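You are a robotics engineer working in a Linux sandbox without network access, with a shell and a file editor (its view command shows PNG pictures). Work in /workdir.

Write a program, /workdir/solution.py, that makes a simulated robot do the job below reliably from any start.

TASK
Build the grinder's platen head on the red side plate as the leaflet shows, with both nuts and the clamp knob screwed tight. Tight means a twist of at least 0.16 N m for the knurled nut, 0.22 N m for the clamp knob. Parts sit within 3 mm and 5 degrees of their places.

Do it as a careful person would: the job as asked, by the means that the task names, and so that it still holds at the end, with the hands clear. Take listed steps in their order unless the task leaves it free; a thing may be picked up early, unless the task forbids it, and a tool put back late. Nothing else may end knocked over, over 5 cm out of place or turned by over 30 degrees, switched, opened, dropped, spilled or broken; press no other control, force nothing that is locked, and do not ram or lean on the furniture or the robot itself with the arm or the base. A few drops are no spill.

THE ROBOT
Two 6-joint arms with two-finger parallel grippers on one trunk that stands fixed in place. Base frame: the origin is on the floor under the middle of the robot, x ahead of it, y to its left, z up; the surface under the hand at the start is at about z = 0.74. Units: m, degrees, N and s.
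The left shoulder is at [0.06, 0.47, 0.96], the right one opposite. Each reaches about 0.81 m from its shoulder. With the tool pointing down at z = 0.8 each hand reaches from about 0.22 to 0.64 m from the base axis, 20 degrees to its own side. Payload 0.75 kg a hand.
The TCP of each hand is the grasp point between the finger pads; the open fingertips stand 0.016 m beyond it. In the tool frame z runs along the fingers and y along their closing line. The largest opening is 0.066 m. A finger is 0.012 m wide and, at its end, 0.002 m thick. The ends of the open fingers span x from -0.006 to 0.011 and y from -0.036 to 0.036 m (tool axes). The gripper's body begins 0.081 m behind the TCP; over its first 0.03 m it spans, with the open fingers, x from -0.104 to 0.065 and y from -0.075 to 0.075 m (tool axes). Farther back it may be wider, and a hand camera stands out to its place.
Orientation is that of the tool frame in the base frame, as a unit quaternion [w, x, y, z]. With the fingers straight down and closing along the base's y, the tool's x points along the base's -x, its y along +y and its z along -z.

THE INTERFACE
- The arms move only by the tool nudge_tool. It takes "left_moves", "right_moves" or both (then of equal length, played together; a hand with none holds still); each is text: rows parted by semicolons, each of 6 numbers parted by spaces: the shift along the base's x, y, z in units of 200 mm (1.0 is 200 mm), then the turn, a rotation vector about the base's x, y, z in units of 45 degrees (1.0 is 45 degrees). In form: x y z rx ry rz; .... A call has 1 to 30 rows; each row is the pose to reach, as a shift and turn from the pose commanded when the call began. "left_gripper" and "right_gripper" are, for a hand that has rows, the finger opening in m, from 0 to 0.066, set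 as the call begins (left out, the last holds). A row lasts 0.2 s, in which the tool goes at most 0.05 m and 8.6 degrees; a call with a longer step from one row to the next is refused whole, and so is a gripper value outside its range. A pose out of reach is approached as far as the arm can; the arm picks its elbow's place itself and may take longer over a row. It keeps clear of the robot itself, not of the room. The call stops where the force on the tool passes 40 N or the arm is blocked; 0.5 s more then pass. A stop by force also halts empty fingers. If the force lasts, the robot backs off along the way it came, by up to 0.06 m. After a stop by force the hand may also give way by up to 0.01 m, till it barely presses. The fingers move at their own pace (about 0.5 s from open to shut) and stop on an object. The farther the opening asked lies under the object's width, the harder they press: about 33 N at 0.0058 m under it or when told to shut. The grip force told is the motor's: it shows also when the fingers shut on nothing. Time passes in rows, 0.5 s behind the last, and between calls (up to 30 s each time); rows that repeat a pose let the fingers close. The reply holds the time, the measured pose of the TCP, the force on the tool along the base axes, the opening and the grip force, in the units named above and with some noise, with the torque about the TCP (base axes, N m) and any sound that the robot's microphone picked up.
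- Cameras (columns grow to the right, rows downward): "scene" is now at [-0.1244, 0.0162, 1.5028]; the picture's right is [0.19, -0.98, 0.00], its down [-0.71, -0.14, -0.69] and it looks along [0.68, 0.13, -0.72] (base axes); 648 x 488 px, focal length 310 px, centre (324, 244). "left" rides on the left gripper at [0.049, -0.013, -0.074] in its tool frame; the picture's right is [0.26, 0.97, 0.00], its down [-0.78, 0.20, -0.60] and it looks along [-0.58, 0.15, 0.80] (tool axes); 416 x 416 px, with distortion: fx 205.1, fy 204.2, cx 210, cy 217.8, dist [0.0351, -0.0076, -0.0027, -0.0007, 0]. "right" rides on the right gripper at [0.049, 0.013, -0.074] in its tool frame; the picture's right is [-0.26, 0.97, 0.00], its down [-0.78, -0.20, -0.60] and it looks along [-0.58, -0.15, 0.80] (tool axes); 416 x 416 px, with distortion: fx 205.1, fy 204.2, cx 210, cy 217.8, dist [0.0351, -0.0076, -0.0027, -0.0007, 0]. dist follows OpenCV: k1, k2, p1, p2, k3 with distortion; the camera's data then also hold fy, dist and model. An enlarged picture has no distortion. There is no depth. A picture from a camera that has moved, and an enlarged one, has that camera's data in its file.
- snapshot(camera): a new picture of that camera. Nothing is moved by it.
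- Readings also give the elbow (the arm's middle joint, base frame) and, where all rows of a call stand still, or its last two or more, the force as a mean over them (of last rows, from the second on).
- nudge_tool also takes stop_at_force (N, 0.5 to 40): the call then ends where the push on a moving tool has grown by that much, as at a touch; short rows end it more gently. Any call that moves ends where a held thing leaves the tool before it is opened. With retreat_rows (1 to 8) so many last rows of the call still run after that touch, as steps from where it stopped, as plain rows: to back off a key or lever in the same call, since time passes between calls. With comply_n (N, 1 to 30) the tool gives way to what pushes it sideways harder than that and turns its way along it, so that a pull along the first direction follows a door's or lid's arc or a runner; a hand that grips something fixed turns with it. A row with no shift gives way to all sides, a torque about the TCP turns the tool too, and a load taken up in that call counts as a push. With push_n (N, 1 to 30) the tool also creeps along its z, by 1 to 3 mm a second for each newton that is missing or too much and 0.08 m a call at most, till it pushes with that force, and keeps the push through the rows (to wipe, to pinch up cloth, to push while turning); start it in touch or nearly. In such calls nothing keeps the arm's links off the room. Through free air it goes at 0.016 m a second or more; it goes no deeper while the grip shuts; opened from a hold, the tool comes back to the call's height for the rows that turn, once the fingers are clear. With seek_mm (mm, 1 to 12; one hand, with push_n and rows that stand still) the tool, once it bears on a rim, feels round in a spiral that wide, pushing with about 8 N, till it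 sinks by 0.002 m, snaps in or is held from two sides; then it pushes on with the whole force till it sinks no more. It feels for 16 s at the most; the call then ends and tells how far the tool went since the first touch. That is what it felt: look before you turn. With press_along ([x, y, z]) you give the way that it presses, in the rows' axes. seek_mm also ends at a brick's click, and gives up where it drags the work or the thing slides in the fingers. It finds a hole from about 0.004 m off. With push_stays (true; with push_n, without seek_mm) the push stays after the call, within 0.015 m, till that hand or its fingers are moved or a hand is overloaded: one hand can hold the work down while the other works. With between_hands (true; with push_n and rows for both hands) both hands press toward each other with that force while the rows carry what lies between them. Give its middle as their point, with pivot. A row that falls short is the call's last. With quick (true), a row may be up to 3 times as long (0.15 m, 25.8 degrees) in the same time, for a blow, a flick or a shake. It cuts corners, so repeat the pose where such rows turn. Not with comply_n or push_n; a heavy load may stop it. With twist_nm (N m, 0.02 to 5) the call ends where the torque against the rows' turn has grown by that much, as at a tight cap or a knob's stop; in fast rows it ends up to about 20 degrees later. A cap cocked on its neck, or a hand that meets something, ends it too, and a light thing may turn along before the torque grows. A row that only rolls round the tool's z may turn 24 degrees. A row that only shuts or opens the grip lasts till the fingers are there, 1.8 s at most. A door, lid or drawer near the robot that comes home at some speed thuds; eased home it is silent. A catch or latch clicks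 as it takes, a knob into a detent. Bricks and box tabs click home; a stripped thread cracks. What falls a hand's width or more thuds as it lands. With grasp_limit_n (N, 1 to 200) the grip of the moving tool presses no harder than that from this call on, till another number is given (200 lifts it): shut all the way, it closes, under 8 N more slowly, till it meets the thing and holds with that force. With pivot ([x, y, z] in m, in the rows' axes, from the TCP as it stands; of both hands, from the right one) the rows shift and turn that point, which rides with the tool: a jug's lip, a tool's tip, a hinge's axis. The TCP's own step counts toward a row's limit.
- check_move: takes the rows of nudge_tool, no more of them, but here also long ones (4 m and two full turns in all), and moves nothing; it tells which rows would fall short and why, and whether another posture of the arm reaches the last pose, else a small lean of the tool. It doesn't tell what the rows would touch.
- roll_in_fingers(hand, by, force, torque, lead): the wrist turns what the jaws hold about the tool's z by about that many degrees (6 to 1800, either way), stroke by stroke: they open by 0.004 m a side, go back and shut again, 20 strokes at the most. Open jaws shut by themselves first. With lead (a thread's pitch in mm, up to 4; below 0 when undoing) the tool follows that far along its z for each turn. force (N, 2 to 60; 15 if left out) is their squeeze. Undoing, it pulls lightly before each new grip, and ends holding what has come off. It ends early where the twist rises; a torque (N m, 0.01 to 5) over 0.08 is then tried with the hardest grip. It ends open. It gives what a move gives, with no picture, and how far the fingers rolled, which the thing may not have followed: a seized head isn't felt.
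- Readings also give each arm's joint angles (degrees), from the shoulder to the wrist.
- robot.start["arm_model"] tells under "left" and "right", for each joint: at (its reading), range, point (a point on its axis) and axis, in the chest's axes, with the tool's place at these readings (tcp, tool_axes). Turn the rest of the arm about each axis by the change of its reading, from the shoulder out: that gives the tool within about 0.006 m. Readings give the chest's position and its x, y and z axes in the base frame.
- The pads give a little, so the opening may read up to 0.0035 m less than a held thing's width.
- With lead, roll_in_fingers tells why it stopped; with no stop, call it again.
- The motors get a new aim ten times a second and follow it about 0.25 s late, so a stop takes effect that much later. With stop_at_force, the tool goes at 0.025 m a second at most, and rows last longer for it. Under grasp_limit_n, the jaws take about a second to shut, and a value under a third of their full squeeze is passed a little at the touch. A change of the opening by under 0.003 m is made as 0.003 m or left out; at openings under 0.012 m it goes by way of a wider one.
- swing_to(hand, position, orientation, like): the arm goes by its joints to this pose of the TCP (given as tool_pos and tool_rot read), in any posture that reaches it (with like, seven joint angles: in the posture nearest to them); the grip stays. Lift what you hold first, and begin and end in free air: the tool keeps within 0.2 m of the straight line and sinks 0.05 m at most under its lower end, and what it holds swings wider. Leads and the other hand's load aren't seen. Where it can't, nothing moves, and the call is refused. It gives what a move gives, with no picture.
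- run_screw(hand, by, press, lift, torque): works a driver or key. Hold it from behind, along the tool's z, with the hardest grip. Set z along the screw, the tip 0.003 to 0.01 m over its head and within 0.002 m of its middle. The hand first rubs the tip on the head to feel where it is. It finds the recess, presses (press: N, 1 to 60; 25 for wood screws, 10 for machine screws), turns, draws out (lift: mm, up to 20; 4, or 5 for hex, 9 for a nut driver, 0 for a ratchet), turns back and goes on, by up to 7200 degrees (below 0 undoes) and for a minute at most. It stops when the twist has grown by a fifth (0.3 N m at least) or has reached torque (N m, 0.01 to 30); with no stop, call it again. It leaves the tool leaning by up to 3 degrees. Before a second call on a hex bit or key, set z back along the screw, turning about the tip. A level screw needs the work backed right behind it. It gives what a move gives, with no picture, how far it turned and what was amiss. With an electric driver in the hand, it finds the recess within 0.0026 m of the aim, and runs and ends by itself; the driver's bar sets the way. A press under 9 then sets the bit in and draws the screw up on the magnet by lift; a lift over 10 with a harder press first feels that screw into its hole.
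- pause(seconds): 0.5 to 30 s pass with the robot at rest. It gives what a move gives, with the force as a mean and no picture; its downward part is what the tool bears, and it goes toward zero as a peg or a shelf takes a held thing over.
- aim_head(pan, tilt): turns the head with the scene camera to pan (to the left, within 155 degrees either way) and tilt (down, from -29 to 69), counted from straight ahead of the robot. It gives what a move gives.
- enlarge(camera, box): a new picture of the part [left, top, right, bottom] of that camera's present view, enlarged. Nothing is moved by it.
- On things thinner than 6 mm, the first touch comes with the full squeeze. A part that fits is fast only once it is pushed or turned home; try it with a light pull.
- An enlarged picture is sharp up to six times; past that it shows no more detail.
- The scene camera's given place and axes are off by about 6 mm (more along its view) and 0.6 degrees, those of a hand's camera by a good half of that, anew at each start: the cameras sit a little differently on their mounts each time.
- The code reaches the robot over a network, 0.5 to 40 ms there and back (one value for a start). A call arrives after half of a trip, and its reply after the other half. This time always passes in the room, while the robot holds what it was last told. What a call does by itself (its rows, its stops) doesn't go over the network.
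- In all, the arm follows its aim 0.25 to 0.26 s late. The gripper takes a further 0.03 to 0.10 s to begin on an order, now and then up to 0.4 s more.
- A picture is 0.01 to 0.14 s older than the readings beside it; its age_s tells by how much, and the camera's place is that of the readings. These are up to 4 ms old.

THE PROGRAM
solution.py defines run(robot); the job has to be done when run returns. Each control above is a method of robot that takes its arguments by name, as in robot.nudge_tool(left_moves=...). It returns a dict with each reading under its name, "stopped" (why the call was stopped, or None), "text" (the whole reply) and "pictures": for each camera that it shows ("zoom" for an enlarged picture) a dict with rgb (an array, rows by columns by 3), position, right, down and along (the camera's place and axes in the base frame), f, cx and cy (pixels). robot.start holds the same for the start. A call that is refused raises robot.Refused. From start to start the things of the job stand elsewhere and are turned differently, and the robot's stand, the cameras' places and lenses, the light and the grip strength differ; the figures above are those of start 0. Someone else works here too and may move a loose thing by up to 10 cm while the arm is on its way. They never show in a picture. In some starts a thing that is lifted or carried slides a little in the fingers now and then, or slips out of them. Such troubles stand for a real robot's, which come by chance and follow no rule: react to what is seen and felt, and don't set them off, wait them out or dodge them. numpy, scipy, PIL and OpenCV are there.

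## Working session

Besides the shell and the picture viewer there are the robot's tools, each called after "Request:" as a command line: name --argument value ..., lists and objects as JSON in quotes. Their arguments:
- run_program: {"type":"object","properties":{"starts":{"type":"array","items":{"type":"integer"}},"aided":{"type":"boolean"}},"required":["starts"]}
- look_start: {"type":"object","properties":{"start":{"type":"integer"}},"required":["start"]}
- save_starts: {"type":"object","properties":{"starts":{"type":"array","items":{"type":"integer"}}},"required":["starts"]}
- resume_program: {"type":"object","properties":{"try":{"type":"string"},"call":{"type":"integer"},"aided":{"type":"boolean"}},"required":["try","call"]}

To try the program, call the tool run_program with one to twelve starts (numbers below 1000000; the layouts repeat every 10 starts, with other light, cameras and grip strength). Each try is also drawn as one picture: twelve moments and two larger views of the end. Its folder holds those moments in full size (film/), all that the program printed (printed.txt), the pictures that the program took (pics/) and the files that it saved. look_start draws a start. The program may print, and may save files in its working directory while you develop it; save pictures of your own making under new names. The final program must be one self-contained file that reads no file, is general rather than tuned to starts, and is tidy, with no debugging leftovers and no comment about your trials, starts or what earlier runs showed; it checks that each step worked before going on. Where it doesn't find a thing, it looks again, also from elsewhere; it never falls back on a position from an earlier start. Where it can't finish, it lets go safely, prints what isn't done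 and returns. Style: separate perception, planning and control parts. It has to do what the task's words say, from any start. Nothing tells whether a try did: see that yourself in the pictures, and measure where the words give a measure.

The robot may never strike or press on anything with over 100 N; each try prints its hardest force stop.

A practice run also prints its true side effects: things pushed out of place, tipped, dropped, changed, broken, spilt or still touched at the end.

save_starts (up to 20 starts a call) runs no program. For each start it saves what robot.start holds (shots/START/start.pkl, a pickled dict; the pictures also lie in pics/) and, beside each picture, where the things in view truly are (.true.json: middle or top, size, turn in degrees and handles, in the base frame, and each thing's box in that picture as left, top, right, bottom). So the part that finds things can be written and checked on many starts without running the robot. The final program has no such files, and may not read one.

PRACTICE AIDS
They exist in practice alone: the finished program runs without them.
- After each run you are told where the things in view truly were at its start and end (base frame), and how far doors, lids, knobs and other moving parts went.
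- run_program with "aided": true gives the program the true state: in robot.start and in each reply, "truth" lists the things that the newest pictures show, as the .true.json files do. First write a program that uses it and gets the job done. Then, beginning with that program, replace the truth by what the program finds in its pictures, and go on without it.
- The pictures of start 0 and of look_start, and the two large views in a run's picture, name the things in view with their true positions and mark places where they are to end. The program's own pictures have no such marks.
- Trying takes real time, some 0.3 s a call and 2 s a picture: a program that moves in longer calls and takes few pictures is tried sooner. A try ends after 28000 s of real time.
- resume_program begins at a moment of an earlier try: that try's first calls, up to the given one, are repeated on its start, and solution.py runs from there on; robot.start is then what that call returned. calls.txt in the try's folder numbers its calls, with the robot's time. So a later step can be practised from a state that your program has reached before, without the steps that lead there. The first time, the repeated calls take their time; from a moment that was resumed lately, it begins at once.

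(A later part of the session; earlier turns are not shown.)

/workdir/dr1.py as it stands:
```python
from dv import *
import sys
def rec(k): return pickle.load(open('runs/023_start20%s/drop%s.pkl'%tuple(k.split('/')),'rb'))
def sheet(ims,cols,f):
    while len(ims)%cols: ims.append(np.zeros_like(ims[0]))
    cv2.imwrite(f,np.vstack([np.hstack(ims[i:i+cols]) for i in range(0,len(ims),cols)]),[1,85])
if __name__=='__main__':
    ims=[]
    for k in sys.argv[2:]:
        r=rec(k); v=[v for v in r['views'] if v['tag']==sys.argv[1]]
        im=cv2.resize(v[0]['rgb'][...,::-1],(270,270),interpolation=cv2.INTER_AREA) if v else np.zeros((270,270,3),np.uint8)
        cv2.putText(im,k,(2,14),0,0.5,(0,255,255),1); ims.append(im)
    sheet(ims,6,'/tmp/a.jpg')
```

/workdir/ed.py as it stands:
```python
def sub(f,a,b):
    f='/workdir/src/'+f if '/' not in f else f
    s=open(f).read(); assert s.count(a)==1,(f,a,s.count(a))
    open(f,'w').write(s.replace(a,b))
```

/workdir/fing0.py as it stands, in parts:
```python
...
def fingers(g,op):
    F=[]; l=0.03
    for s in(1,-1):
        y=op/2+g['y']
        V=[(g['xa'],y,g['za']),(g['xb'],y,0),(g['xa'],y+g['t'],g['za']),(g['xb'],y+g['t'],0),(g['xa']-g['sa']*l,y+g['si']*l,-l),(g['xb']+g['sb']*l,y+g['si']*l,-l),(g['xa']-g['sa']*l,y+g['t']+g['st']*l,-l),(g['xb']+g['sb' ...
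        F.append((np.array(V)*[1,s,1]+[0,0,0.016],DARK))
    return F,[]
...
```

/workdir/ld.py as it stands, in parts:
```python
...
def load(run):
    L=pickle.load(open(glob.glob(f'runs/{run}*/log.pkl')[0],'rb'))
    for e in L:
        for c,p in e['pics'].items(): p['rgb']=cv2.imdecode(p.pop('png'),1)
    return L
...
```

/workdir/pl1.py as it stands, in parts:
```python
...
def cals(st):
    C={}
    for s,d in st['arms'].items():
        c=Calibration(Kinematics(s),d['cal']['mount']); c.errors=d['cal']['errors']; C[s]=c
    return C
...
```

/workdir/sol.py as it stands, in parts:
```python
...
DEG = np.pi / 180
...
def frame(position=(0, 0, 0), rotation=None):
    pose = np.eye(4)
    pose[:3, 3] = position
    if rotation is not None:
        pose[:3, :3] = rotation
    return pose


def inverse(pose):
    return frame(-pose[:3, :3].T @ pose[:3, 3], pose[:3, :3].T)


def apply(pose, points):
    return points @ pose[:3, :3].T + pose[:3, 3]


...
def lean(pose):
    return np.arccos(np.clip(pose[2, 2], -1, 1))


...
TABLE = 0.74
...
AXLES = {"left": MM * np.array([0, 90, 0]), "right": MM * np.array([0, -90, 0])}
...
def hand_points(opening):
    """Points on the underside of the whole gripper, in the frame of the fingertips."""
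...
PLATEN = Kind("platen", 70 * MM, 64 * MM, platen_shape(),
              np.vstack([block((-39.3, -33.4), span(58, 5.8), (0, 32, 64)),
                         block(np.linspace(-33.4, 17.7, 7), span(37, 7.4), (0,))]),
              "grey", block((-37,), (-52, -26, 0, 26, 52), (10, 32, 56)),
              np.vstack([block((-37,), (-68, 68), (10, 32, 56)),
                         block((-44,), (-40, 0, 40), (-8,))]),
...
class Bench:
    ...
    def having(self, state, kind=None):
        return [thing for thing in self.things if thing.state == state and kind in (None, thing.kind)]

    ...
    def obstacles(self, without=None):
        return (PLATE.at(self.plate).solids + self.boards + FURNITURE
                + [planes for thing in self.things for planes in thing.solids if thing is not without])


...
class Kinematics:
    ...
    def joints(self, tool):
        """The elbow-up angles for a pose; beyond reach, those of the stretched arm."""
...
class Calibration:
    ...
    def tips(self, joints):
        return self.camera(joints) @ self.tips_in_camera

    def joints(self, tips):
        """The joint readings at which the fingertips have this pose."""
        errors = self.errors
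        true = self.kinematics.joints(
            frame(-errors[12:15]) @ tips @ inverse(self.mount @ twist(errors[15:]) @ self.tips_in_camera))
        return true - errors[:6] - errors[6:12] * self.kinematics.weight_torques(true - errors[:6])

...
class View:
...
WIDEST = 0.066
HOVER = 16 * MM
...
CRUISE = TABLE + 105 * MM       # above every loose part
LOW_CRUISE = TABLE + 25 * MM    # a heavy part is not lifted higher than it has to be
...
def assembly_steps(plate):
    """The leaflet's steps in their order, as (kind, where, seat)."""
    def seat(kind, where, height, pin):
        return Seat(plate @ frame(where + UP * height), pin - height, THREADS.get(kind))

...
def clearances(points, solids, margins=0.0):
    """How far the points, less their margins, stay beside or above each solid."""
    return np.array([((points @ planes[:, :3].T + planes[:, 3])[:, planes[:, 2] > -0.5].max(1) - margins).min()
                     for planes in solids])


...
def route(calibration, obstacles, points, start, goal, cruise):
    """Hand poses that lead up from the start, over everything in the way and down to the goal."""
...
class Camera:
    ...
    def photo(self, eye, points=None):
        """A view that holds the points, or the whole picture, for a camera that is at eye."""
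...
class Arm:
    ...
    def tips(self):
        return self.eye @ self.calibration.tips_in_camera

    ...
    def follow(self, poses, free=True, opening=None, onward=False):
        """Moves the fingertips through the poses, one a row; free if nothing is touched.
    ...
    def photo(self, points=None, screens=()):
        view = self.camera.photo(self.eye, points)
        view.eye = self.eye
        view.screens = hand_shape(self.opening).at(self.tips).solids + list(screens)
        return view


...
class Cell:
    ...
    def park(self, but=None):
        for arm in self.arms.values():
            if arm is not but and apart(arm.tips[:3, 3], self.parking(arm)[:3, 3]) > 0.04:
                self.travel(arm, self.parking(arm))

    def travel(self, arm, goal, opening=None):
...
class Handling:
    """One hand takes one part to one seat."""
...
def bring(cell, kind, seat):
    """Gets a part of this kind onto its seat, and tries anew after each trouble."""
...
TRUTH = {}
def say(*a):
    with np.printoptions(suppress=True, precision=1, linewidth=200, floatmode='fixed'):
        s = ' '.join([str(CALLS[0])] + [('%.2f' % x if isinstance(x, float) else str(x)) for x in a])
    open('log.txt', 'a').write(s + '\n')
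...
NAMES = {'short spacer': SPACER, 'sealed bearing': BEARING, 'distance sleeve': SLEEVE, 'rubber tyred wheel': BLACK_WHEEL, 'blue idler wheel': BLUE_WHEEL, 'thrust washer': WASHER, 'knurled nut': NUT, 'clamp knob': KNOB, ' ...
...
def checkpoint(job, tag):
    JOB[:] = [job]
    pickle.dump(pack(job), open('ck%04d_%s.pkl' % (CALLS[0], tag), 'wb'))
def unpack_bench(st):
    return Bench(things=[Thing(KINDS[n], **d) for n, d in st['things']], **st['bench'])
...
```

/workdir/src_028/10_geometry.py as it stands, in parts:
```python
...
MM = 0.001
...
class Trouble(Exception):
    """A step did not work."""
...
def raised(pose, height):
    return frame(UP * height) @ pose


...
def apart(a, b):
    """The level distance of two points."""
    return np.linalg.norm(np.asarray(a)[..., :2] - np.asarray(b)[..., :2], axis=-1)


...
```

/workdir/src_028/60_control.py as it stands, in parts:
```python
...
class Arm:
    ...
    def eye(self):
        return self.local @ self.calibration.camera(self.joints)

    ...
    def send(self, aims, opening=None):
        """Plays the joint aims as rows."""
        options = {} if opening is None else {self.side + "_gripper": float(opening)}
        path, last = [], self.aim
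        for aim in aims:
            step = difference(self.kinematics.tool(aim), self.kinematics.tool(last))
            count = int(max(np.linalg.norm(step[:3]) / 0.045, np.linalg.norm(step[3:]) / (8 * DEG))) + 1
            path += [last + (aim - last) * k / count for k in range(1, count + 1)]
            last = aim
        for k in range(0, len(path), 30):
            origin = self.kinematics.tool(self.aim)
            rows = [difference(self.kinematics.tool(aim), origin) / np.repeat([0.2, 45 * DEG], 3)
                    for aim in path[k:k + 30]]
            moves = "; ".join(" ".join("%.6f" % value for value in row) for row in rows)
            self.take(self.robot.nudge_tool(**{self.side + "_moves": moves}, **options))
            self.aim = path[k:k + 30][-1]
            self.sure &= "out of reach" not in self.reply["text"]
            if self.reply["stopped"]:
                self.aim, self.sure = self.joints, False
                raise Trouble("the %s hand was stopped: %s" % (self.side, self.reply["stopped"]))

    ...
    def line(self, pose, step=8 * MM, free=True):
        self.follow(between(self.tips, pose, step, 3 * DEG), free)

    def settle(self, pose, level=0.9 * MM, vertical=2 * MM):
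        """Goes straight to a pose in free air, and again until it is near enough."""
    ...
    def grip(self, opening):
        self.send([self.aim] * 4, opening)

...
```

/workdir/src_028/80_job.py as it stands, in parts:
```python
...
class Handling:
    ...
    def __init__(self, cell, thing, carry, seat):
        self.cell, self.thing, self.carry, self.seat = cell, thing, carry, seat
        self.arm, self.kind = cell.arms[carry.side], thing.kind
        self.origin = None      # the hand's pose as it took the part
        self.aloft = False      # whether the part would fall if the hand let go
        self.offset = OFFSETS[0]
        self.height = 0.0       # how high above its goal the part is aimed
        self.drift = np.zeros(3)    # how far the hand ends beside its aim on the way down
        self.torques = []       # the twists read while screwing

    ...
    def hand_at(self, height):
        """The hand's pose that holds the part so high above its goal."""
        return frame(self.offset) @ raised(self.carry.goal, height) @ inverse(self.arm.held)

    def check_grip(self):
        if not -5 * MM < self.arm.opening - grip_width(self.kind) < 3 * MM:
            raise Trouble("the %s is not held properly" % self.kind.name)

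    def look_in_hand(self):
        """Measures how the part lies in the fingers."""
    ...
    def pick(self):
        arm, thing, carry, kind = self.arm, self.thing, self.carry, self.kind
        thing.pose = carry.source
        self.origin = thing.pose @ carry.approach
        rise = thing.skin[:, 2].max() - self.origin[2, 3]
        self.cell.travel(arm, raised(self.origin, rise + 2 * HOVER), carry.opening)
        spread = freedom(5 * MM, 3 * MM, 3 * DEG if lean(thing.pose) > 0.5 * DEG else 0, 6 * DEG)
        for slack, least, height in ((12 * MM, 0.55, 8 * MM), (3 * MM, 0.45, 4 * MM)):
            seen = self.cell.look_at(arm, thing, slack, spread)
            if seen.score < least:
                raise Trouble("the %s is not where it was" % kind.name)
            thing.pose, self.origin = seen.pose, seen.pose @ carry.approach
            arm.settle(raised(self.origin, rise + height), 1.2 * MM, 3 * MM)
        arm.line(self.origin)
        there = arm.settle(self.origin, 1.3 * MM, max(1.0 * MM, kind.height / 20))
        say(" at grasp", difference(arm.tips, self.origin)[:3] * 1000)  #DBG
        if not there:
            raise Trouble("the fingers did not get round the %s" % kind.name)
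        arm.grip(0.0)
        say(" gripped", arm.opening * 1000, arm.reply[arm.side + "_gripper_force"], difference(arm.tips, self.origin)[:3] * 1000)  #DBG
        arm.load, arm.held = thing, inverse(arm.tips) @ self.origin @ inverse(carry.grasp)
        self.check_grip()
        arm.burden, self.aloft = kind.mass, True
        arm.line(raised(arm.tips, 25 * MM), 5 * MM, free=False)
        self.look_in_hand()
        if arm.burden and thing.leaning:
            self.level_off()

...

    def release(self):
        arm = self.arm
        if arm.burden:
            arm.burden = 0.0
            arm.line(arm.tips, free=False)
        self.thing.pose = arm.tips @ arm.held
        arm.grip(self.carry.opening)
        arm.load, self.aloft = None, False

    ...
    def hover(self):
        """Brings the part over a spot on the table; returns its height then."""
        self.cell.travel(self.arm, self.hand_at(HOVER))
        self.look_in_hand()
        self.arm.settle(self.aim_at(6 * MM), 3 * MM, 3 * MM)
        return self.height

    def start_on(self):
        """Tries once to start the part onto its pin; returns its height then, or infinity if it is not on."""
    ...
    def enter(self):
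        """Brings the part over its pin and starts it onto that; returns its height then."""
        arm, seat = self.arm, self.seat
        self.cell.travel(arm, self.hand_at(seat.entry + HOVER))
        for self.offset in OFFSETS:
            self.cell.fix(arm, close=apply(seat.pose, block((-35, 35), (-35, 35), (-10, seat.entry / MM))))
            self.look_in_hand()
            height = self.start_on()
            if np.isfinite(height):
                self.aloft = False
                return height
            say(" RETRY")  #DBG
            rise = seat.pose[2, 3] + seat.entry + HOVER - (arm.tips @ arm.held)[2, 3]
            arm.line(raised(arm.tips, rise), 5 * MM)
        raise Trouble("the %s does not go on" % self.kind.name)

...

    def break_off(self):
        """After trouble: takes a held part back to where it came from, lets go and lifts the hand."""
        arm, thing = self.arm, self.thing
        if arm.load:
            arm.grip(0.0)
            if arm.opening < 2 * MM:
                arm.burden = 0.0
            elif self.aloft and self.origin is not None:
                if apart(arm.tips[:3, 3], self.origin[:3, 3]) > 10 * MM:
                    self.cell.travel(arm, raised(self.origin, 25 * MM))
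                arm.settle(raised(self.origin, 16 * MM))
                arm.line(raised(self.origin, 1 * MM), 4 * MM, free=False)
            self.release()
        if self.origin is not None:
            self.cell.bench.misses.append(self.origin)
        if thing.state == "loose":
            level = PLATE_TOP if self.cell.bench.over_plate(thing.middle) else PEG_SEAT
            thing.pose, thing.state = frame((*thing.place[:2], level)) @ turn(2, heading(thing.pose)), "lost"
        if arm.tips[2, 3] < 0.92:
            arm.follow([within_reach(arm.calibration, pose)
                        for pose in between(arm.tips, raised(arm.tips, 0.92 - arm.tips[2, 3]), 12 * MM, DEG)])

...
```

```bash
cd /workdir && cat > pl5.py <<'EOF'
from pl1 import *
st=pickle.load(open('runs/028_start406/ck0919_trouble.pkl','rb')); b=unpack_bench(st); C=cals(st); c=C['right']; own=st['arms']['right']['own']
th=b.having('loose',PLATEN)[0]; held=own['held']
q=np.array([29.7,63.3,26.1,18.7,81.6,-62.2])*DEG; start=c.tips(q)
goal=frame((.32,.04,TABLE+HOVER))@inverse(held)
pts=np.vstack([hand_points(.006),apply(held,PLATEN.skin)])
np.set_printoptions(suppress=True,precision=1,linewidth=200)
print('aim after stop',own['aim']/DEG, c.tips(own['aim'])[:3,3]*1e3)
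for p in [start]+route(c,b.obstacles(th),pts,start,goal,LOW_CRUISE): print(p[:3,3]*1e3,c.joints(p)/DEG,round(clearances(apply(p,pts),b.obstacles(th)).min()*1e3,1),clearances(apply(p,pts),b.obstacles(th)).argmin(), round(lean(p@held)/DEG))
EOF
python3 pl5.py; ls runs/028_start406/film; python3 - <<'EOF'
import pickle,sol
class U(pickle.Unpickler):
    def find_class(s,m,n):
        try: return super().find_class(m,n)
        except Exception: return getattr(sol,n)
for e in U(open('runs/028_start406/log.pkl','rb')).load():
    if e['what']=='truth' and 917<=e['call']<=924: print(e['call'],[(t['name'],t['centre'],t['tilt']) for t in e['truth'] if 'platen' in t['name']])
EOF
```

```text
aim after stop [ 29.7  61.4  31.7  18.4  82.5 -62. ] [ 551.1 -113.7  827.5]
[ 568.4 -103.5  839.6] [ 29.7  63.3  26.1  18.7  81.6 -62.2] 56.6 0 0
[ 561.9 -108.2  853.1] [ 29.6  58.5  32.9  18.8  79.7 -62.9] 54.5 0 0
[ 561.9 -108.2  866.6] [ 29.6  58.5  30.4  18.7  82.1 -62.1] 54.6 0 0
[ 558.7 -110.5  880.1] [ 29.6  56.5  31.7  18.7  82.8 -62. ] 54.0 0 0
[ 555.4 -112.9  893.6] [ 29.5  54.7  32.6  18.6  83.6 -61.7] 55.5 0 0
[ 552.2 -115.2  907.1] [ 29.5  53.1  33.2  18.6  84.7 -61.4] 63.9 29 0
[ 552.2 -115.2  920.6] [ 29.5  53.8  29.3  18.5  87.7 -60.4] 63.9 29 0
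[ 545.7 -119.9  934.1] [ 29.4  50.3  33.3  18.6  87.2 -60.7] 63.3 29 0
[ 542.4 -122.2  947.6] [ 29.3  49.2  32.8  18.5  88.7 -60.2] 63.0 29 0
[ 542.4 -122.2  947.6] [ 29.3  49.2  32.8  18.5  88.7 -60.2] 63.0 29 0
[527.5 -96.8 947.6] [ 32.4  49.4  32.4  18.   88.1 -56.9] 43.5 35 0
[510.4 -72.9 947.6] [ 35.4  49.   33.2  17.4  86.9 -53.7] 21.9 39 0
[494.1 -47.8 947.6] [ 38.4  50.   31.2  16.7  87.  -50.1] 21.8 39 0
[475.7 -24.4 947.6] [ 41.5  50.5  30.2  16.   86.6 -46.8] 21.6 39 0
[455.3  -2.7 947.6] [ 44.5  50.4  30.4  15.3  85.8 -43.7] 21.5 39 0
[428.3  10.8 947.6] [ 47.5  46.1  38.6  14.6  81.3 -41.5] 21.5 39 0
[400.4  21.7 947.6] [ 50.4  42.3  45.5  13.9  77.5 -39.2] 21.7 39 0
[371.7  30.1 947.6] [ 53.4  38.8  51.8  13.3  74.  -36.8] 45.2 29 0
[342.5  35.9 947.6] [ 56.3  35.4  57.8  12.6  70.7 -34.3] 65.0 29 0
[313.1  39.1 947.6] [ 59.3  32.1  63.6  11.9  67.6 -31.8] 94.1 29 0
[283.7  39.7 947.6] [ 62.2  28.9  69.1  11.2  64.7 -29.2] 75.7 23 0
[283.7  39.7 947.6] [ 62.2  28.9  69.1  11.2  64.7 -29.2] 75.7 23 0
[283.7  39.7 932.6] [ 62.2  29.4  71.1  11.4  62.2 -29.8] 75.7 23 0
[283.7  39.7 917.7] [ 62.2  30.   73.   11.7  59.7 -30.3] 72.1 23 0
[283.7  39.7 902.7] [ 62.2  30.8  74.6  12.   57.4 -30.9] 68.0 23 0
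[283.7  39.7 887.8] [ 62.2  31.7  76.   12.3  55.1 -31.4] 62.0 23 0
[283.7  39.7 872.8] [ 62.2  32.7  77.3  12.7  52.9 -32. ] 57.7 23 0
[283.7  39.7 857.9] [ 62.2  33.8  78.5  13.1  50.7 -32.7] 52.9 23 0
[283.7  39.7 842.9] [ 62.2  35.   79.4  13.5  48.6 -33.3] 46.8 23 0
[283.7  39.7 828. ] [ 62.2  36.3  80.2  13.9  46.5 -33.9] 43.8 23 0
[283.7  39.7 813. ] [ 62.2  37.7  80.9  14.4  44.6 -34.6] 30.9 22 0
[283.7  39.7 798.1] [ 62.2  39.1  81.4  14.9  42.6 -35.3] 16.0 22 0
00_0s.png
01_70s.png
02_126s.png
03_187s.png
04_312s.png
05_488s.png
06_746s.png
07_970s.png
08_1197s.png
09_1399s.png
10_1725s.png
11_2106s.png
917 [('flat platen', [0.616, -0.079, 0.807], 14)]
918 [('flat platen', [0.598, -0.1, 0.83], 0)]
919 [('flat platen', [0.58, -0.111, 0.816], 5)]
920 [('flat platen', [0.58, -0.111, 0.816], 5)]
921 [('flat platen', [0.576, -0.113, 0.831], 5)]
922 [('flat platen', [0.615, -0.079, 0.806], 14)]
923 [('flat platen', [0.613, -0.079, 0.793], 14)]
924 [('flat platen', [0.614, -0.08, 0.794], 14)]
```

```bash
cd /workdir && grep -n "class Trouble" -A8 src/10_geometry.py && cat > /tmp/e.py <<'EOF'
from ed import sub
sub('src/60_control.py','raise Trouble("the %s hand was stopped: %s"','raise Stopped("the %s hand was stopped: %s"')
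sub('src/80_job.py','''        self.origin = None      # the hand's pose as it took the part
''','''        self.origin = None      # the hand's pose for taking the part
        self.taken_at = None    # the joint angles as it took it
''')
sub('src/80_job.py','''        arm.burden, self.aloft = kind.mass, True
''','''        arm.burden, self.aloft, self.taken_at = kind.mass, True, arm.joints
''')
sub('src/80_job.py','''    def release(self):
''','''    def carry_over(self, height):
        """Takes the part to a height over its goal, and on after one jolt that leaves it in the fingers."""
        try:
            self.cell.travel(self.arm, self.hand_at(height))
        except Stopped:
            self.arm.grip(0.0)
            self.look_in_hand()
            self.cell.travel(self.arm, self.hand_at(height))

    def release(self):
''')
sub('src/80_job.py','''        self.cell.travel(self.arm, self.hand_at(HOVER))
''','''        self.carry_over(HOVER)
''')
sub('src/80_job.py','''        self.cell.travel(arm, self.hand_at(seat.entry + HOVER))
''','''        self.carry_over(seat.entry + HOVER)
''')
sub('src/80_job.py','''            height = self.start_on()
            if np.isfinite(height):
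''','''            try:
                height = self.start_on()
            except Stopped:
                self.check_grip()
                height = np.inf
            if np.isfinite(height):
''')
sub('src/80_job.py','''            elif self.aloft and self.origin is not None:
                if apart(arm.tips[:3, 3], self.origin[:3, 3]) > 10 * MM:
                    self.cell.travel(arm, raised(self.origin, 25 * MM))
                arm.settle(raised(self.origin, 16 * MM))
                arm.line(raised(self.origin, 1 * MM), 4 * MM, free=False)
''','''            elif self.aloft and self.taken_at is not None:
                self.put_back()
''')
sub('src/80_job.py','''    def break_off(self):
''','''    def put_back(self):
        arm = self.arm
        arm.local, origin = np.eye(4), arm.calibration.tips(self.taken_at)
        if apart(arm.tips[:3, 3], origin[:3, 3]) > 10 * MM:
            self.cell.travel(arm, raised(origin, 25 * MM))
        arm.settle(raised(origin, 14 * MM))
        arm.line(raised(origin, 1 * MM), 4 * MM, free=False)

    def break_off(self):
''')
EOF
python3 /tmp/e.py; sed -n 1,45p src/10_geometry.py
```

```text
26:class Trouble(Exception):
27-    """A step did not work."""
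28-
29-
30-class Missing(Trouble):
31-    """A part is nowhere to be seen."""
32-
33-
34-# ======================================================================================
"""Builds the platen head of a belt grinder with two arms.

The parts are, in order: geometry, the shapes of the things, the arm model, perception,
planning, control and the job. Lengths are in metres, and poses are 4x4 matrices in the base
frame. A hand's pose is that of the point midway between its fingertips.
"""
from collections import namedtuple
from contextlib import suppress
from dataclasses import dataclass, field, replace
from itertools import islice
from operator import attrgetter, itemgetter
import pickle, time  #DBG

import cv2
import numpy as np
from scipy.spatial import ConvexHull
from scipy.spatial.transform import Rotation

MM = 0.001
DEG = np.pi / 180
UP = np.array([0.0, 0.0, 1.0])
first = itemgetter(0)
by_score = attrgetter("score")


class Trouble(Exception):
    """A step did not work."""


class Missing(Trouble):
    """A part is nowhere to be seen."""


# ======================================================================================
# Geometry
# ======================================================================================

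def frame(position=(0, 0, 0), rotation=None):
    pose = np.eye(4)
    pose[:3, 3] = position
    if rotation is not None:
        pose[:3, :3] = rotation
    return pose
```

```bash
cd /workdir && cat > /tmp/e.py <<'EOF'
from ed import sub
sub('src/10_geometry.py','''class Missing(Trouble):''','''class Stopped(Trouble):
    """A move was cut short by a force, or by a part that left the fingers."""


class Missing(Trouble):''')
EOF
python3 /tmp/e.py; cat > x9.py <<'EOF'
# recovery practice: let parts go on their way, then see whether the job gets them back
RNG = [None]; ARMED = [0]; RATE = 0.5; LATE = 0.45
def report(cell, kind, tag):
    cell.scene.photo(None)
    say(tag, kind.name, [(t['centre'], t['tilt'], t['yaw']) for t in TRUTH.get('now', []) if NAMES.get(t['name']) is kind and min(apart(t['centre'], apply(cell.bench.plate, a)) for a in AXLES.values()) > 0.02])
_carry_over = Handling.carry_over
def carry_over(self, height):
    rng, arm = RNG[0], self.arm
    if not (ARMED[0] and rng.random() < RATE): return _carry_over(self, height)
    ARMED[0] -= 1
    points = np.vstack([hand_points(arm.opening), apply(arm.held, self.kind.skin)])
    arm.local = np.eye(4)
    way = route(arm.calibration, self.cell.bench.obstacles(arm.load), points, arm.tips, self.hand_at(height), LOW_CRUISE if arm.burden else CRUISE)
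    cut = int(rng.integers(7, max(len(way) - 2, 8))) if rng.random() < LATE else int(rng.integers(2, 6))
    cut = min(cut, len(way) - 2)
    arm.follow(way[:cut], free=False)
    say('DROP', self.kind.name, 'cut', cut, 'of', len(way), 'at', (arm.tips @ arm.held)[:3, 3] * 1000)
    arm.burden = 0.0
    arm.follow(way[cut:cut + 1], free=False, opening=min(arm.opening + 0.012, WIDEST))
    self.cell.robot.pause(seconds=1.5)
    arm.grip(0.0)
    report(self.cell, self.kind, 'LANDED')
    raise Stopped('injected')
Handling.carry_over = carry_over
def screw(self, height):
    self.carry = self.carry._replace(goal=raised(self.carry.goal, height))
    self.seat = self.seat._replace(pose=raised(self.seat.pose, height))
Handling.screw = screw
def assemble(cell):
    dead = set()
    for kind, where, seat in assembly_steps(cell.bench.plate):
        key = where if 'axle' in where else 'stud'
        if key in dead: continue
        checkpoint(cell, kind.name.replace(' ', ''))
        ARMED[0] = 1
        try:
            bring(cell, kind, seat)
            say('RESULT ok' if not ARMED[0] else 'PLAIN ok', kind.name)
        except Trouble as trouble:
            say('RESULT FAILED', kind.name, trouble)
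            print('FAILED', kind.name, where, trouble)
            dead.add(key)
            with suppress(Trouble):
                cell.park(); report(cell, kind, 'LEFT')
            cell.bench.things = [t for t in cell.bench.things if t.state != 'lost']
    return []
_run2 = run
def run(robot):
    RNG[0] = np.random.default_rng(int(abs(robot.start['pictures']['scene']['f']) * 1000))
    _run2(robot)
EOF
python3 build.py x9.py && python3 -c "import solution"
```

```text
(no output)
```

Request:
run_program --starts '[410,411,412,413,414,415,416,417,418,419]' --aided true

```text
start 410: the program ran to its end; ended at 3698 s after 1597 calls; force stops 0; side effects: none; picture: runs/029_start410/film.png
truly, at the start (base frame, m): short spacer middle [0.409, 0.233, 0.763], turned -96.0 degrees; sealed bearing middle [0.422, 0.357, 0.762], turned -96.0 degrees; distance sleeve middle [0.452, -0.095, 0.775], turned -93.0 degrees; rubber tyred wheel middle [0.382, -0.292, 0.764], turned -77.0 degrees; sealed bearing middle [0.484, 0.35, 0.762], turned -96.0 degrees; short spacer middle [0.471, 0.227, 0.763], turned -96.0 degrees; sealed bearing middle [0.416, 0.295, 0.762], turned -96.0 degrees; distance sleeve middle [0.449, -0.157, 0.775], turned -93.0 degrees; blue idler wheel middle [0.639, -0.301, 0.764], turned -71.0 degrees; sealed bearing middle [0.478, 0.289, 0.762], turned -96.0 degrees; thrust washer middle [0.539, 0.282, 0.759], turned -96.0 degrees; flat platen middle [0.652, -0.174, 0.772], turned -96.0 degrees; knurled nut middle [0.391, -0.092, 0.764], turned -93.0 degrees; knurled nut middle [0.387, -0.154, 0.764], turned -93.0 degrees; clamp knob middle [0.533, 0.221, 0.795], turned -96.0 degrees; sleeve board middle [0.42,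 -0.125, 0.754], turned -93.0 degrees
truly, at the end (base frame, m): short spacer middle [0.49, 0.09, 0.802], turned -98.0 degrees; sealed bearing middle [0.49, -0.09, 0.813], turned 157.0 degrees; distance sleeve middle [0.49, -0.09, 0.836], turned -63.0 degrees; rubber tyred wheel middle [0.49, 0.09, 0.836], turned 1.0 degrees; short spacer middle [0.49, -0.09, 0.802], turned 176.0 degrees; sealed bearing middle [0.49, 0.09, 0.813], turned -109.0 degrees; distance sleeve middle [0.49, 0.09, 0.836], turned -56.0 degrees; blue idler wheel middle [0.49, -0.089, 0.836], turned 124.0 degrees; sealed bearing middle [0.49, 0.09, 0.859], turned -116.0 degrees; thrust washer middle [0.49, -0.09, 0.867], turned 139.0 degrees; flat platen middle [0.494, 0.001, 0.828], turned -90.0 degrees; knurled nut middle [0.281, -0.002, 0.747], turned 64.0 degrees; knurled nut middle [0.432, -0.127, 0.756], turned -78.0 degrees; clamp knob middle [0.504, 0.0, 0.85], turned 111.0 degrees; bearing board middle [0.476, 0.296, 0.755], turned -96.0 degrees
FAILED nut on the left axle the nut is not where it was
FAILED nut on the right axle no hand gets at the nut
The platen head is built.

start 411: the program ran to its end; ended at 1744 s after 923 calls; force stops 0; side effects: none; picture: runs/029_start411/film.png
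truly, at the start (base frame, m): short spacer middle [0.37, 0.104, 0.763], turned -67.0 degrees; sealed bearing middle [0.32, 0.218, 0.762], turned -67.0 degrees; distance sleeve middle [0.518, -0.157, 0.775], turned -110.0 degrees; rubber tyred wheel middle [0.498, -0.313, 0.764], turned -117.0 degrees; sealed bearing middle [0.377, 0.243, 0.762], turned -67.0 degrees; thrust washer middle [0.434, 0.267, 0.759], turned -67.0 degrees; short spacer middle [0.427, 0.129, 0.763], turned -67.0 degrees; sealed bearing middle [0.345, 0.161, 0.762], turned -67.0 degrees; distance sleeve middle [0.497, -0.216, 0.775], turned -110.0 degrees; blue idler wheel middle [0.606, -0.333, 0.764], turned -127.0 degrees; sealed bearing middle [0.402, 0.186, 0.762], turned -67.0 degrees; thrust washer middle [0.459, 0.211, 0.759], turned -67.0 degrees; flat platen middle [0.657, -0.168, 0.772], turned -86.0 degrees; knurled nut middle [0.46, -0.136, 0.764], turned -110.0 degrees; knurled nut middle [0.439, -0.195, 0.764], turned -110.0 degrees; clamp knob middle [0.483, 0.154, 0.795], turned -67.0 degrees
truly, at the end (base frame, m): short spacer middle [0.49, 0.09, 0.802], turned -57.0 degrees; sealed bearing middle [0.49, -0.09, 0.813], turned -136.0 degrees; rubber tyred wheel middle [0.49, 0.09, 0.836], turned 35.0 degrees; sealed bearing middle [0.49, 0.09, 0.859], turned -59.0 degrees; thrust washer middle [0.49, 0.09, 0.867], turned -78.0 degrees; short spacer middle [0.49, -0.09, 0.802], turned 173.0 degrees; sealed bearing middle [0.49, -0.09, 0.859], turned -50.0 degrees; blue idler wheel middle [0.49, -0.089, 0.836], turned -147.0 degrees; sealed bearing middle [0.49, 0.09, 0.813], turned -67.0 degrees; thrust washer middle [0.49, -0.09, 0.867], turned -135.0 degrees; flat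 platen middle [0.493, 0.0, 0.828], turned -90.0 degrees; knurled nut middle [0.49, -0.09, 0.885], turned 155.0 degrees; knurled nut middle [0.49, 0.09, 0.885], turned -78.0 degrees; clamp knob middle [0.504, 0.0, 0.85], turned -79.0 degrees
The platen head is built.

start 412: the program ran to its end; ended at 1801 s after 931 calls; force stops 0; side effects: gh wheel1 on the floor; picture: runs/029_start412/film.png
truly, at the start (base frame, m): short spacer middle [0.483, 0.183, 0.763], turned -98.0 degrees; sealed bearing middle [0.5, 0.306, 0.762], turned -98.0 degrees; distance sleeve middle [0.438, -0.114, 0.775], turned -58.0 degrees; rubber tyred wheel middle [0.499, -0.318, 0.764], turned -96.0 degrees; sealed bearing middle [0.561, 0.298, 0.762], turned -98.0 degrees; thrust washer middle [0.622, 0.29, 0.759], turned -98.0 degrees; short spacer middle [0.544, 0.175, 0.763], turned -98.0 degrees; sealed bearing middle [0.491, 0.245, 0.762], turned -98.0 degrees; distance sleeve middle [0.471, -0.167, 0.775], turned -58.0 degrees; blue idler wheel middle [0.611, -0.374, 0.764], turned -60.0 degrees; sealed bearing middle [0.553, 0.237, 0.762], turned -98.0 degrees; thrust washer middle [0.614, 0.228, 0.759], turned -98.0 degrees; flat platen middle [0.616, -0.199, 0.772], turned -87.0 degrees; knurled nut middle [0.385, -0.147, 0.764], turned -58.0 degrees; knurled nut middle [0.418, -0.2, 0.764], turned -58.0 degrees; clamp knob middle [0.606, 0.167, 0.795], turned -98.0 degrees
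truly, at the end (base frame, m): short spacer middle [0.49, 0.09, 0.802], turned -100.0 degrees; rubber tyred wheel middle [0.49, 0.09, 0.836], turned 39.0 degrees; sealed bearing middle [0.49, 0.09, 0.859], turned -88.0 degrees; thrust washer middle [0.622, 0.291, 0.759], turned -98.0 degrees; short spacer middle [0.49, -0.09, 0.802], turned 145.0 degrees; sealed bearing middle [0.49, 0.246, 0.762], turned -98.0 degrees; distance sleeve middle [0.49, -0.09, 0.836], turned -58.0 degrees; sealed bearing middle [0.49, -0.09, 0.813], turned -149.0 degrees; thrust washer middle [0.49, 0.09, 0.867], turned -83.0 degrees; flat platen middle [0.493, 0.0, 0.828], turned -90.0 degrees; knurled nut middle [0.49, 0.09, 0.885], turned -89.0 degrees; knurled nut middle [0.416, -0.198, 0.764], turned -58.0 degrees; clamp knob middle [0.504, 0.0, 0.85], turned 164.0 degrees
FAILED blue wheel on the right axle the blue wheel is not found
The platen head is built.

start 413: the program crashed; ended at 5453 s after 2601 calls; force stops 0; side effects: none; picture: runs/029_start413/film.png
truly, at the start (base frame, m): short spacer middle [0.437, 0.353, 0.763], turned -126.0 degrees; sealed bearing middle [0.51, 0.454, 0.762], turned -126.0 degrees; distance sleeve middle [0.532, -0.072, 0.775], turned -118.0 degrees; rubber tyred wheel middle [0.414, -0.253, 0.764], turned -57.0 degrees; sealed bearing middle [0.56, 0.418, 0.762], turned -126.0 degrees; thrust washer middle [0.61, 0.381, 0.759], turned -126.0 degrees; short spacer middle [0.487, 0.317, 0.763], turned -126.0 degrees; sealed bearing middle [0.474, 0.404, 0.762], turned -126.0 degrees; distance sleeve middle [0.504, -0.127, 0.775], turned -118.0 degrees; blue idler wheel middle [0.658, -0.241, 0.764], turned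 -77.0 degrees; sealed bearing middle [0.524, 0.367, 0.762], turned -126.0 degrees; thrust washer middle [0.574, 0.331, 0.759], turned -126.0 degrees; flat platen middle [0.628, -0.129, 0.772], turned -97.0 degrees; knurled nut middle [0.478, -0.043, 0.764], turned -118.0 degrees; knurled nut middle [0.449, -0.098, 0.764], turned -118.0 degrees; clamp knob middle [0.538, 0.281, 0.795], turned -126.0 degrees
truly, at the end (base frame, m): short spacer middle [0.49, 0.01, 0.802], turned -124.0 degrees; rubber tyred wheel middle [0.49, 0.19, 0.836], turned 10.0 degrees; sealed bearing middle [0.49, 0.01, 0.813], turned -144.0 degrees; thrust washer middle [0.49, 0.01, 0.867], turned 97.0 degrees; short spacer middle [0.49, 0.19, 0.802], turned -139.0 degrees; sealed bearing middle [0.49, 0.01, 0.859], turned -99.0 degrees; blue idler wheel middle [0.49, 0.01, 0.836], turned -32.0 degrees; sealed bearing middle [0.49, 0.19, 0.859], turned -121.0 degrees; thrust washer middle [0.49, 0.19, 0.867], turned -70.0 degrees; flat platen middle [0.493, 0.099, 0.828], turned -90.0 degrees; knurled nut middle [0.475, -0.086, 0.756], turned 109.0 degrees; knurled nut middle [0.421, 0.073, 0.747], turned -129.0 degrees; clamp knob middle [0.537, 0.281, 0.795], turned -126.0 degrees; bearing board middle [0.523, 0.368, 0.755], turned -126.0 degrees; leaflet middle [0.862, 0.276, 0.873], turned -88.0 degrees
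FAILED nut on the left axle the nut does not go on
FAILED nut on the right axle the nut does not go on
Traceback (most recent call last):
  File "solution.py", line 2276, in run
    _run2(robot)
    ~~~~~^^^^^^^
  File "solution.py", line 2220, in run
    try: _run(robot)
         ~~~~^^^^^^^
  File "solution.py", line 2118, in run
    left = assemble(cell)
  File "solution.py", line 2263, in assemble
    bring(cell, kind, seat)
    ~~~~~^^^^^^^^^^^^^^^^^^
  File "solution.py", line 2082, in bring
    handling = carry_on(cell, kind, seat, search)
  File "solution.py", line 2060, in carry_on
    search.find(thing)
    ~~~~~~~~~~~^^^^^^^
  File "solution.py", line 1698, in find
    if self.confirm(thing, hint.pose):
       ~~~~~~~~~~~~^^^^^^^^^^^^^^^^^^
  File "solution.py", line 1658, in confirm
    view = self.view_of(thing.middle, 55 * MM + size / 2, size + 22 * MM, self.eyes)
  File "solution.py", line 1630, in view_of
    arm = self.go_and_see(target, distance, earlier)
  File "solution.py", line 1625, in go_and_see
    self.cell.travel(arm, pose, WIDEST)
    ~~~~~~~~~~~~~~~~^^^^^^^^^^^^^^^^^^^
  File "solution.py", line 1493, in travel
    arm.follow(route(arm.calibration, self.bench.obstacles(arm.load), points, arm.tips, goal,
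    ~~~~~~~~~~^^^^^^^^^^^^^^^^^^^^^^^^^^^^^^^^^^^^^^^^^^^^^^^^^^^^^^^^^^^^^^^^^^^^^^^^^^^^^^^
  File "solution.py", line 1432, in follow
    self.send(aims, opening)
    ~~~~~~~~~^^^^^^^^^^^^^^^
  File "solution.py", line 1409, in send
    self.take(self.robot.nudge_tool(**{self.side + "_moves": moves}, **options))
              ~~~~~~~~~~~~~~~~~~~~~^^^^^^^^^^^^^^^^^^^^^^^^^^^^^^^^^^^^^^^^^^^^
  File "solution.py", line 2160, in g
    if CALLS[0] > BUDGET[0]: save(); raise Overrun()
                                     ^^^^^^^^^^^^^^^
<run_path>.Overrun

start 414: the program ran to its end; ended at 2261 s after 1084 calls; force stops 0; side effects: none; picture: runs/029_start414/film.png
truly, at the start (base frame, m): short spacer middle [0.374, 0.353, 0.763], turned -119.0 degrees; sealed bearing middle [0.434, 0.462, 0.762], turned -119.0 degrees; distance sleeve middle [0.476, -0.078, 0.775], turned -107.0 degrees; rubber tyred wheel middle [0.613, -0.274, 0.764], turned -116.0 degrees; sealed bearing middle [0.488, 0.432, 0.762], turned -119.0 degrees; thrust washer middle [0.542, 0.402, 0.759], turned -119.0 degrees; short spacer middle [0.428, 0.323, 0.763], turned -119.0 degrees; sealed bearing middle [0.404, 0.408, 0.762], turned -119.0 degrees; distance sleeve middle [0.458, -0.137, 0.775], turned -107.0 degrees; blue idler wheel middle [0.575, -0.178, 0.764], turned -100.0 degrees; sealed bearing middle [0.458, 0.378, 0.762], turned -119.0 degrees; thrust washer middle [0.512, 0.348, 0.759], turned -119.0 degrees; flat platen middle [0.679, -0.15, 0.772], turned -111.0 degrees; knurled nut middle [0.417, -0.059, 0.764], turned -107.0 degrees; knurled nut middle [0.399, -0.118, 0.764], turned -107.0 degrees; clamp knob middle [0.482, 0.293, 0.795],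 turned -119.0 degrees
truly, at the end (base frame, m): short spacer middle [0.49, 0.01, 0.802], turned 176.0 degrees; sealed bearing middle [0.49, 0.19, 0.813], turned -152.0 degrees; distance sleeve middle [0.49, 0.19, 0.836], turned -140.0 degrees; rubber tyred wheel middle [0.49, 0.19, 0.836], turned 76.0 degrees; sealed bearing middle [0.49, 0.01, 0.813], turned -145.0 degrees; thrust washer middle [0.49, 0.19, 0.867], turned -102.0 degrees; short spacer middle [0.49, 0.19, 0.802], turned -132.0 degrees; sealed bearing middle [0.49, 0.19, 0.859], turned -143.0 degrees; blue idler wheel middle [0.49, 0.01, 0.836], turned -81.0 degrees; sealed bearing middle [0.49, 0.01, 0.859], turned -101.0 degrees; thrust washer middle [0.49, 0.01, 0.867], turned -105.0 degrees; flat platen middle [0.494, 0.1, 0.828], turned -90.0 degrees; knurled nut middle [0.49, 0.01, 0.885], turned 169.0 degrees; knurled nut middle [0.49, 0.19, 0.885], turned -149.0 degrees; clamp knob middle [0.494, 0.076, 0.813], turned -156.0 degrees; bearing board middle [0.457, 0.378, 0.755], turned -119.0 degrees
FAILED clamp knob on the stud no hand gets at the clamp knob
The platen head is built.

start 415: the program ran to its end; ended at 1900 s after 1003 calls; force stops 0; side effects: none; picture: runs/029_start415/film.png
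truly, at the start (base frame, m): short spacer middle [0.473, 0.218, 0.763], turned -73.0 degrees; sealed bearing middle [0.437, 0.336, 0.762], turned -73.0 degrees; distance sleeve middle [0.576, -0.195, 0.775], turned -120.0 degrees; rubber tyred wheel middle [0.342, -0.33, 0.764], turned -124.0 degrees; sealed bearing middle [0.496, 0.354, 0.762], turned -73.0 degrees; thrust washer middle [0.556, 0.373, 0.759], turned -73.0 degrees; short spacer middle [0.533, 0.236, 0.763], turned -73.0 degrees; sealed bearing middle [0.455, 0.277, 0.762], turned -73.0 degrees; distance sleeve middle [0.545, -0.249, 0.775], turned -120.0 degrees; blue idler wheel middle [0.562, -0.344, 0.764], turned -59.0 degrees; sealed bearing middle [0.515, 0.295, 0.762], turned -73.0 degrees; thrust washer middle [0.574, 0.313, 0.759], turned -73.0 degrees; flat platen middle [0.706, -0.241, 0.772], turned -79.0 degrees; knurled nut middle [0.522, -0.164, 0.764], turned -120.0 degrees; knurled nut middle [0.491, -0.217, 0.764], turned -120.0 degrees; clamp knob middle [0.592, 0.254, 0.795], turned -73.0 degrees
truly, at the end (base frame, m): short spacer middle [0.49, -0.09, 0.802], turned 147.0 degrees; sealed bearing middle [0.49, 0.09, 0.813], turned -93.0 degrees; rubber tyred wheel middle [0.49, 0.09, 0.836], turned 7.0 degrees; sealed bearing middle [0.49, 0.09, 0.859], turned -104.0 degrees; thrust washer middle [0.49, 0.09, 0.867], turned -115.0 degrees; short spacer middle [0.49, 0.09, 0.802], turned -86.0 degrees; sealed bearing middle [0.49, -0.09, 0.813], turned 156.0 degrees; blue idler wheel middle [0.49, -0.09, 0.836], turned -66.0 degrees; sealed bearing middle [0.49, -0.09, 0.859], turned -130.0 degrees; thrust washer middle [0.49, -0.09, 0.867], turned -179.0 degrees; flat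 platen middle [0.494, 0.0, 0.828], turned -90.0 degrees; knurled nut middle [0.49, -0.09, 0.885], turned 173.0 degrees; knurled nut middle [0.49, 0.09, 0.885], turned -76.0 degrees; clamp knob middle [0.504, 0.0, 0.85], turned -130.0 degrees
The platen head is built.

start 416: the program ran to its end; ended at 1802 s after 977 calls; force stops 0; side effects: none; picture: runs/029_start416/film.png
truly, at the start (base frame, m): short spacer middle [0.459, 0.346, 0.763], turned -117.0 degrees; sealed bearing middle [0.516, 0.456, 0.762], turned -117.0 degrees; distance sleeve middle [0.47, -0.067, 0.775], turned -105.0 degrees; rubber tyred wheel middle [0.518, -0.302, 0.764], turned -92.0 degrees; sealed bearing middle [0.571, 0.427, 0.762], turned -117.0 degrees; thrust washer middle [0.626, 0.399, 0.759], turned -117.0 degrees; short spacer middle [0.514, 0.317, 0.763], turned -117.0 degrees; sealed bearing middle [0.487, 0.401, 0.762], turned -117.0 degrees; distance sleeve middle [0.454, -0.127, 0.775], turned -105.0 degrees; blue idler wheel middle [0.626, -0.263, 0.764], turned -109.0 degrees; sealed bearing middle [0.542, 0.372, 0.762], turned -117.0 degrees; thrust washer middle [0.597, 0.344, 0.759], turned -117.0 degrees; flat platen middle [0.613, -0.08, 0.772], turned -87.0 degrees; knurled nut middle [0.41, -0.051, 0.764], turned -105.0 degrees; knurled nut middle [0.394, -0.111, 0.764], turned -105.0 degrees; clamp knob middle [0.569, 0.289, 0.795], turned -117.0 degrees
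truly, at the end (base frame, m): short spacer middle [0.49, 0.19, 0.802], turned -133.0 degrees; distance sleeve middle [0.49, 0.19, 0.836], turned -139.0 degrees; rubber tyred wheel middle [0.49, 0.19, 0.836], turned 26.0 degrees; sealed bearing middle [0.49, 0.01, 0.859], turned -146.0 degrees; thrust washer middle [0.49, 0.19, 0.867], turned 150.0 degrees; short spacer middle [0.49, 0.01, 0.802], turned -146.0 degrees; sealed bearing middle [0.49, 0.19, 0.859], turned -110.0 degrees; blue idler wheel middle [0.49, 0.01, 0.836], turned -89.0 degrees; sealed bearing middle [0.49, 0.01, 0.813], turned -155.0 degrees; thrust washer middle [0.49, 0.01, 0.867], turned 146.0 degrees; flat platen middle [0.493, 0.099, 0.828], turned -90.0 degrees; knurled nut middle [0.49, 0.01, 0.885], turned -134.0 degrees; knurled nut middle [0.49, 0.19, 0.885], turned -148.0 degrees; clamp knob middle [0.504, 0.1, 0.85], turned -148.0 degrees; bearing board middle [0.541, 0.373, 0.755], turned -117.0 degrees
The platen head is built.

start 417: the program ran to its end; ended at 1973 s after 977 calls; force stops 0; side effects: none; picture: runs/029_start417/film.png
truly, at the start (base frame, m): short spacer middle [0.399, 0.28, 0.763], turned -74.0 degrees; sealed bearing middle [0.365, 0.399, 0.762], turned -74.0 degrees; distance sleeve middle [0.494, -0.029, 0.775], turned -71.0 degrees; rubber tyred wheel middle [0.476, -0.215, 0.764], turned -102.0 degrees; sealed bearing middle [0.424, 0.417, 0.762], turned -74.0 degrees; thrust washer middle [0.484, 0.434, 0.759], turned -74.0 degrees; short spacer middle [0.459, 0.298, 0.763], turned -74.0 degrees; sealed bearing middle [0.382, 0.34, 0.762], turned -74.0 degrees; distance sleeve middle [0.515, -0.088, 0.775], turned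 -71.0 degrees; blue idler wheel middle [0.567, -0.211, 0.764], turned -101.0 degrees; sealed bearing middle [0.442, 0.357, 0.762], turned -74.0 degrees; thrust washer middle [0.501, 0.375, 0.759], turned -74.0 degrees; flat platen middle [0.637, -0.076, 0.772], turned -103.0 degrees; knurled nut middle [0.436, -0.05, 0.764], turned -71.0 degrees; knurled nut middle [0.456, -0.108, 0.764], turned -71.0 degrees; clamp knob middle [0.518, 0.315, 0.795], turned -74.0 degrees
truly, at the end (base frame, m): short spacer middle [0.49, 0.01, 0.802], turned -52.0 degrees; sealed bearing middle [0.49, 0.19, 0.859], turned -52.0 degrees; rubber tyred wheel middle [0.49, 0.19, 0.836], turned -26.0 degrees; sealed bearing middle [0.49, 0.01, 0.859], turned -91.0 degrees; short spacer middle [0.49, 0.19, 0.802], turned -98.0 degrees; sealed bearing middle [0.49, 0.19, 0.813], turned -87.0 degrees; blue idler wheel middle [0.491, 0.01, 0.836], turned -29.0 degrees; sealed bearing middle [0.49, 0.01, 0.813], turned -71.0 degrees; thrust washer middle [0.49, 0.19, 0.867], turned -57.0 degrees; flat platen middle [0.569, -0.197, 0.769], turned -149.0 degrees; knurled nut middle [0.49, 0.19, 0.885], turned -176.0 degrees; knurled nut middle [0.49, 0.01, 0.885], turned -81.0 degrees; clamp knob middle [0.517, 0.316, 0.795], turned -74.0 degrees; bearing board middle [0.441, 0.358, 0.755], turned -74.0 degrees
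FAILED platen on its pins no hand gets at the platen
The platen head is built.

start 418: the program ran to its end; ended at 2111 s after 997 calls; force stops 0; side effects: none; picture: runs/029_start418/film.png
truly, at the start (base frame, m): short spacer middle [0.466, 0.255, 0.763], turned -81.0 degrees; sealed bearing middle [0.447, 0.377, 0.762], turned -81.0 degrees; distance sleeve middle [0.469, -0.053, 0.775], turned -79.0 degrees; rubber tyred wheel middle [0.491, -0.253, 0.764], turned -79.0 degrees; sealed bearing middle [0.508, 0.387, 0.762], turned -81.0 degrees; short spacer middle [0.528, 0.265, 0.763], turned -81.0 degrees; sealed bearing middle [0.457, 0.316, 0.762], turned -81.0 degrees; distance sleeve middle [0.481, -0.113, 0.775], turned -79.0 degrees; blue idler wheel middle [0.638, -0.213, 0.764], turned -89.0 degrees; sealed bearing middle [0.518, 0.326, 0.762], turned -81.0 degrees; thrust washer middle [0.579, 0.336, 0.759], turned -81.0 degrees; flat platen middle [0.628, -0.078, 0.772], turned -99.0 degrees; knurled nut middle [0.408, -0.064, 0.764], turned -79.0 degrees; knurled nut middle [0.42, -0.125, 0.764], turned -79.0 degrees; clamp knob middle [0.589, 0.274, 0.795], turned -81.0 degrees; sleeve board middle [0.444, -0.089, 0.754], turned -79.0 degrees
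truly, at the end (base frame, m): short spacer middle [0.49, 0.19, 0.802], turned -83.0 degrees; rubber tyred wheel middle [0.49, 0.19, 0.836], turned -12.0 degrees; short spacer middle [0.49, 0.01, 0.802], turned -88.0 degrees; blue idler wheel middle [0.49, 0.011, 0.836], turned -87.0 degrees; sealed bearing middle [0.49, 0.01, 0.859], turned -177.0 degrees; thrust washer middle [0.49, 0.19, 0.867], turned -47.0 degrees; flat platen middle [0.522, -0.122, 0.776], turned -89.0 degrees; knurled nut middle [0.49, 0.19, 0.885], turned -146.0 degrees; knurled nut middle [0.49, 0.01, 0.885], turned -89.0 degrees; clamp knob middle [0.589, 0.274, 0.795], turned -81.0 degrees; bearing board middle [0.518, 0.325, 0.755], turned -81.0 degrees
FAILED platen on its pins the platen is not found
The platen head is built.

start 419: the program ran to its end; ended at 2172 s after 1092 calls; force stops 1, the hardest at 40 N; side effects: none; picture: runs/029_start419/film.png
truly, at the start (base frame, m): short spacer middle [0.483, 0.274, 0.763], turned -88.0 degrees; sealed bearing middle [0.478, 0.398, 0.762], turned -88.0 degrees; distance sleeve middle [0.49, -0.103, 0.775], turned -120.0 degrees; rubber tyred wheel middle [0.489, -0.298, 0.764], turned -96.0 degrees; sealed bearing middle [0.54, 0.4, 0.762], turned -88.0 degrees; thrust washer middle [0.602, 0.403, 0.759], turned -88.0 degrees; short spacer middle [0.545, 0.276, 0.763], turned -88.0 degrees; sealed bearing middle [0.481, 0.336, 0.762], turned -88.0 degrees; distance sleeve middle [0.459, -0.156, 0.775], turned -120.0 degrees; blue idler wheel middle [0.656, -0.266, 0.764], turned -92.0 degrees; sealed bearing middle [0.543, 0.338, 0.762], turned -88.0 degrees; thrust washer middle [0.605, 0.341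, 0.759], turned -88.0 degrees; flat platen middle [0.643, -0.094, 0.772], turned -113.0 degrees; knurled nut middle [0.437, -0.071, 0.764], turned -120.0 degrees; knurled nut middle [0.405, -0.125, 0.764], turned -120.0 degrees; clamp knob middle [0.607, 0.279, 0.795], turned -88.0 degrees
truly, at the end (base frame, m): short spacer middle [0.49, 0.19, 0.802], turned 166.0 degrees; sealed bearing middle [0.49, 0.19, 0.813], turned -109.0 degrees; rubber tyred wheel middle [0.49, 0.19, 0.836], turned -37.0 degrees; sealed bearing middle [0.49, 0.19, 0.859], turned -61.0 degrees; thrust washer middle [0.49, 0.19, 0.867], turned -59.0 degrees; short spacer middle [0.49, 0.01, 0.802], turned -84.0 degrees; sealed bearing middle [0.49, 0.01, 0.813], turned -133.0 degrees; blue idler wheel middle [0.49, 0.01, 0.836], turned -100.0 degrees; sealed bearing middle [0.49, 0.01, 0.859], turned -147.0 degrees; thrust washer middle [0.49, 0.01, 0.867], turned 179.0 degrees; flat platen middle [0.494, 0.099, 0.828], turned -90.0 degrees; knurled nut middle [0.49, 0.19, 0.885], turned 156.0 degrees; knurled nut middle [0.49, 0.01, 0.885], turned -112.0 degrees; clamp knob middle [0.573, 0.206, 0.778], turned -83.0 degrees
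FAILED clamp knob on the stud the clamp knob is not found
The platen head is built.
```

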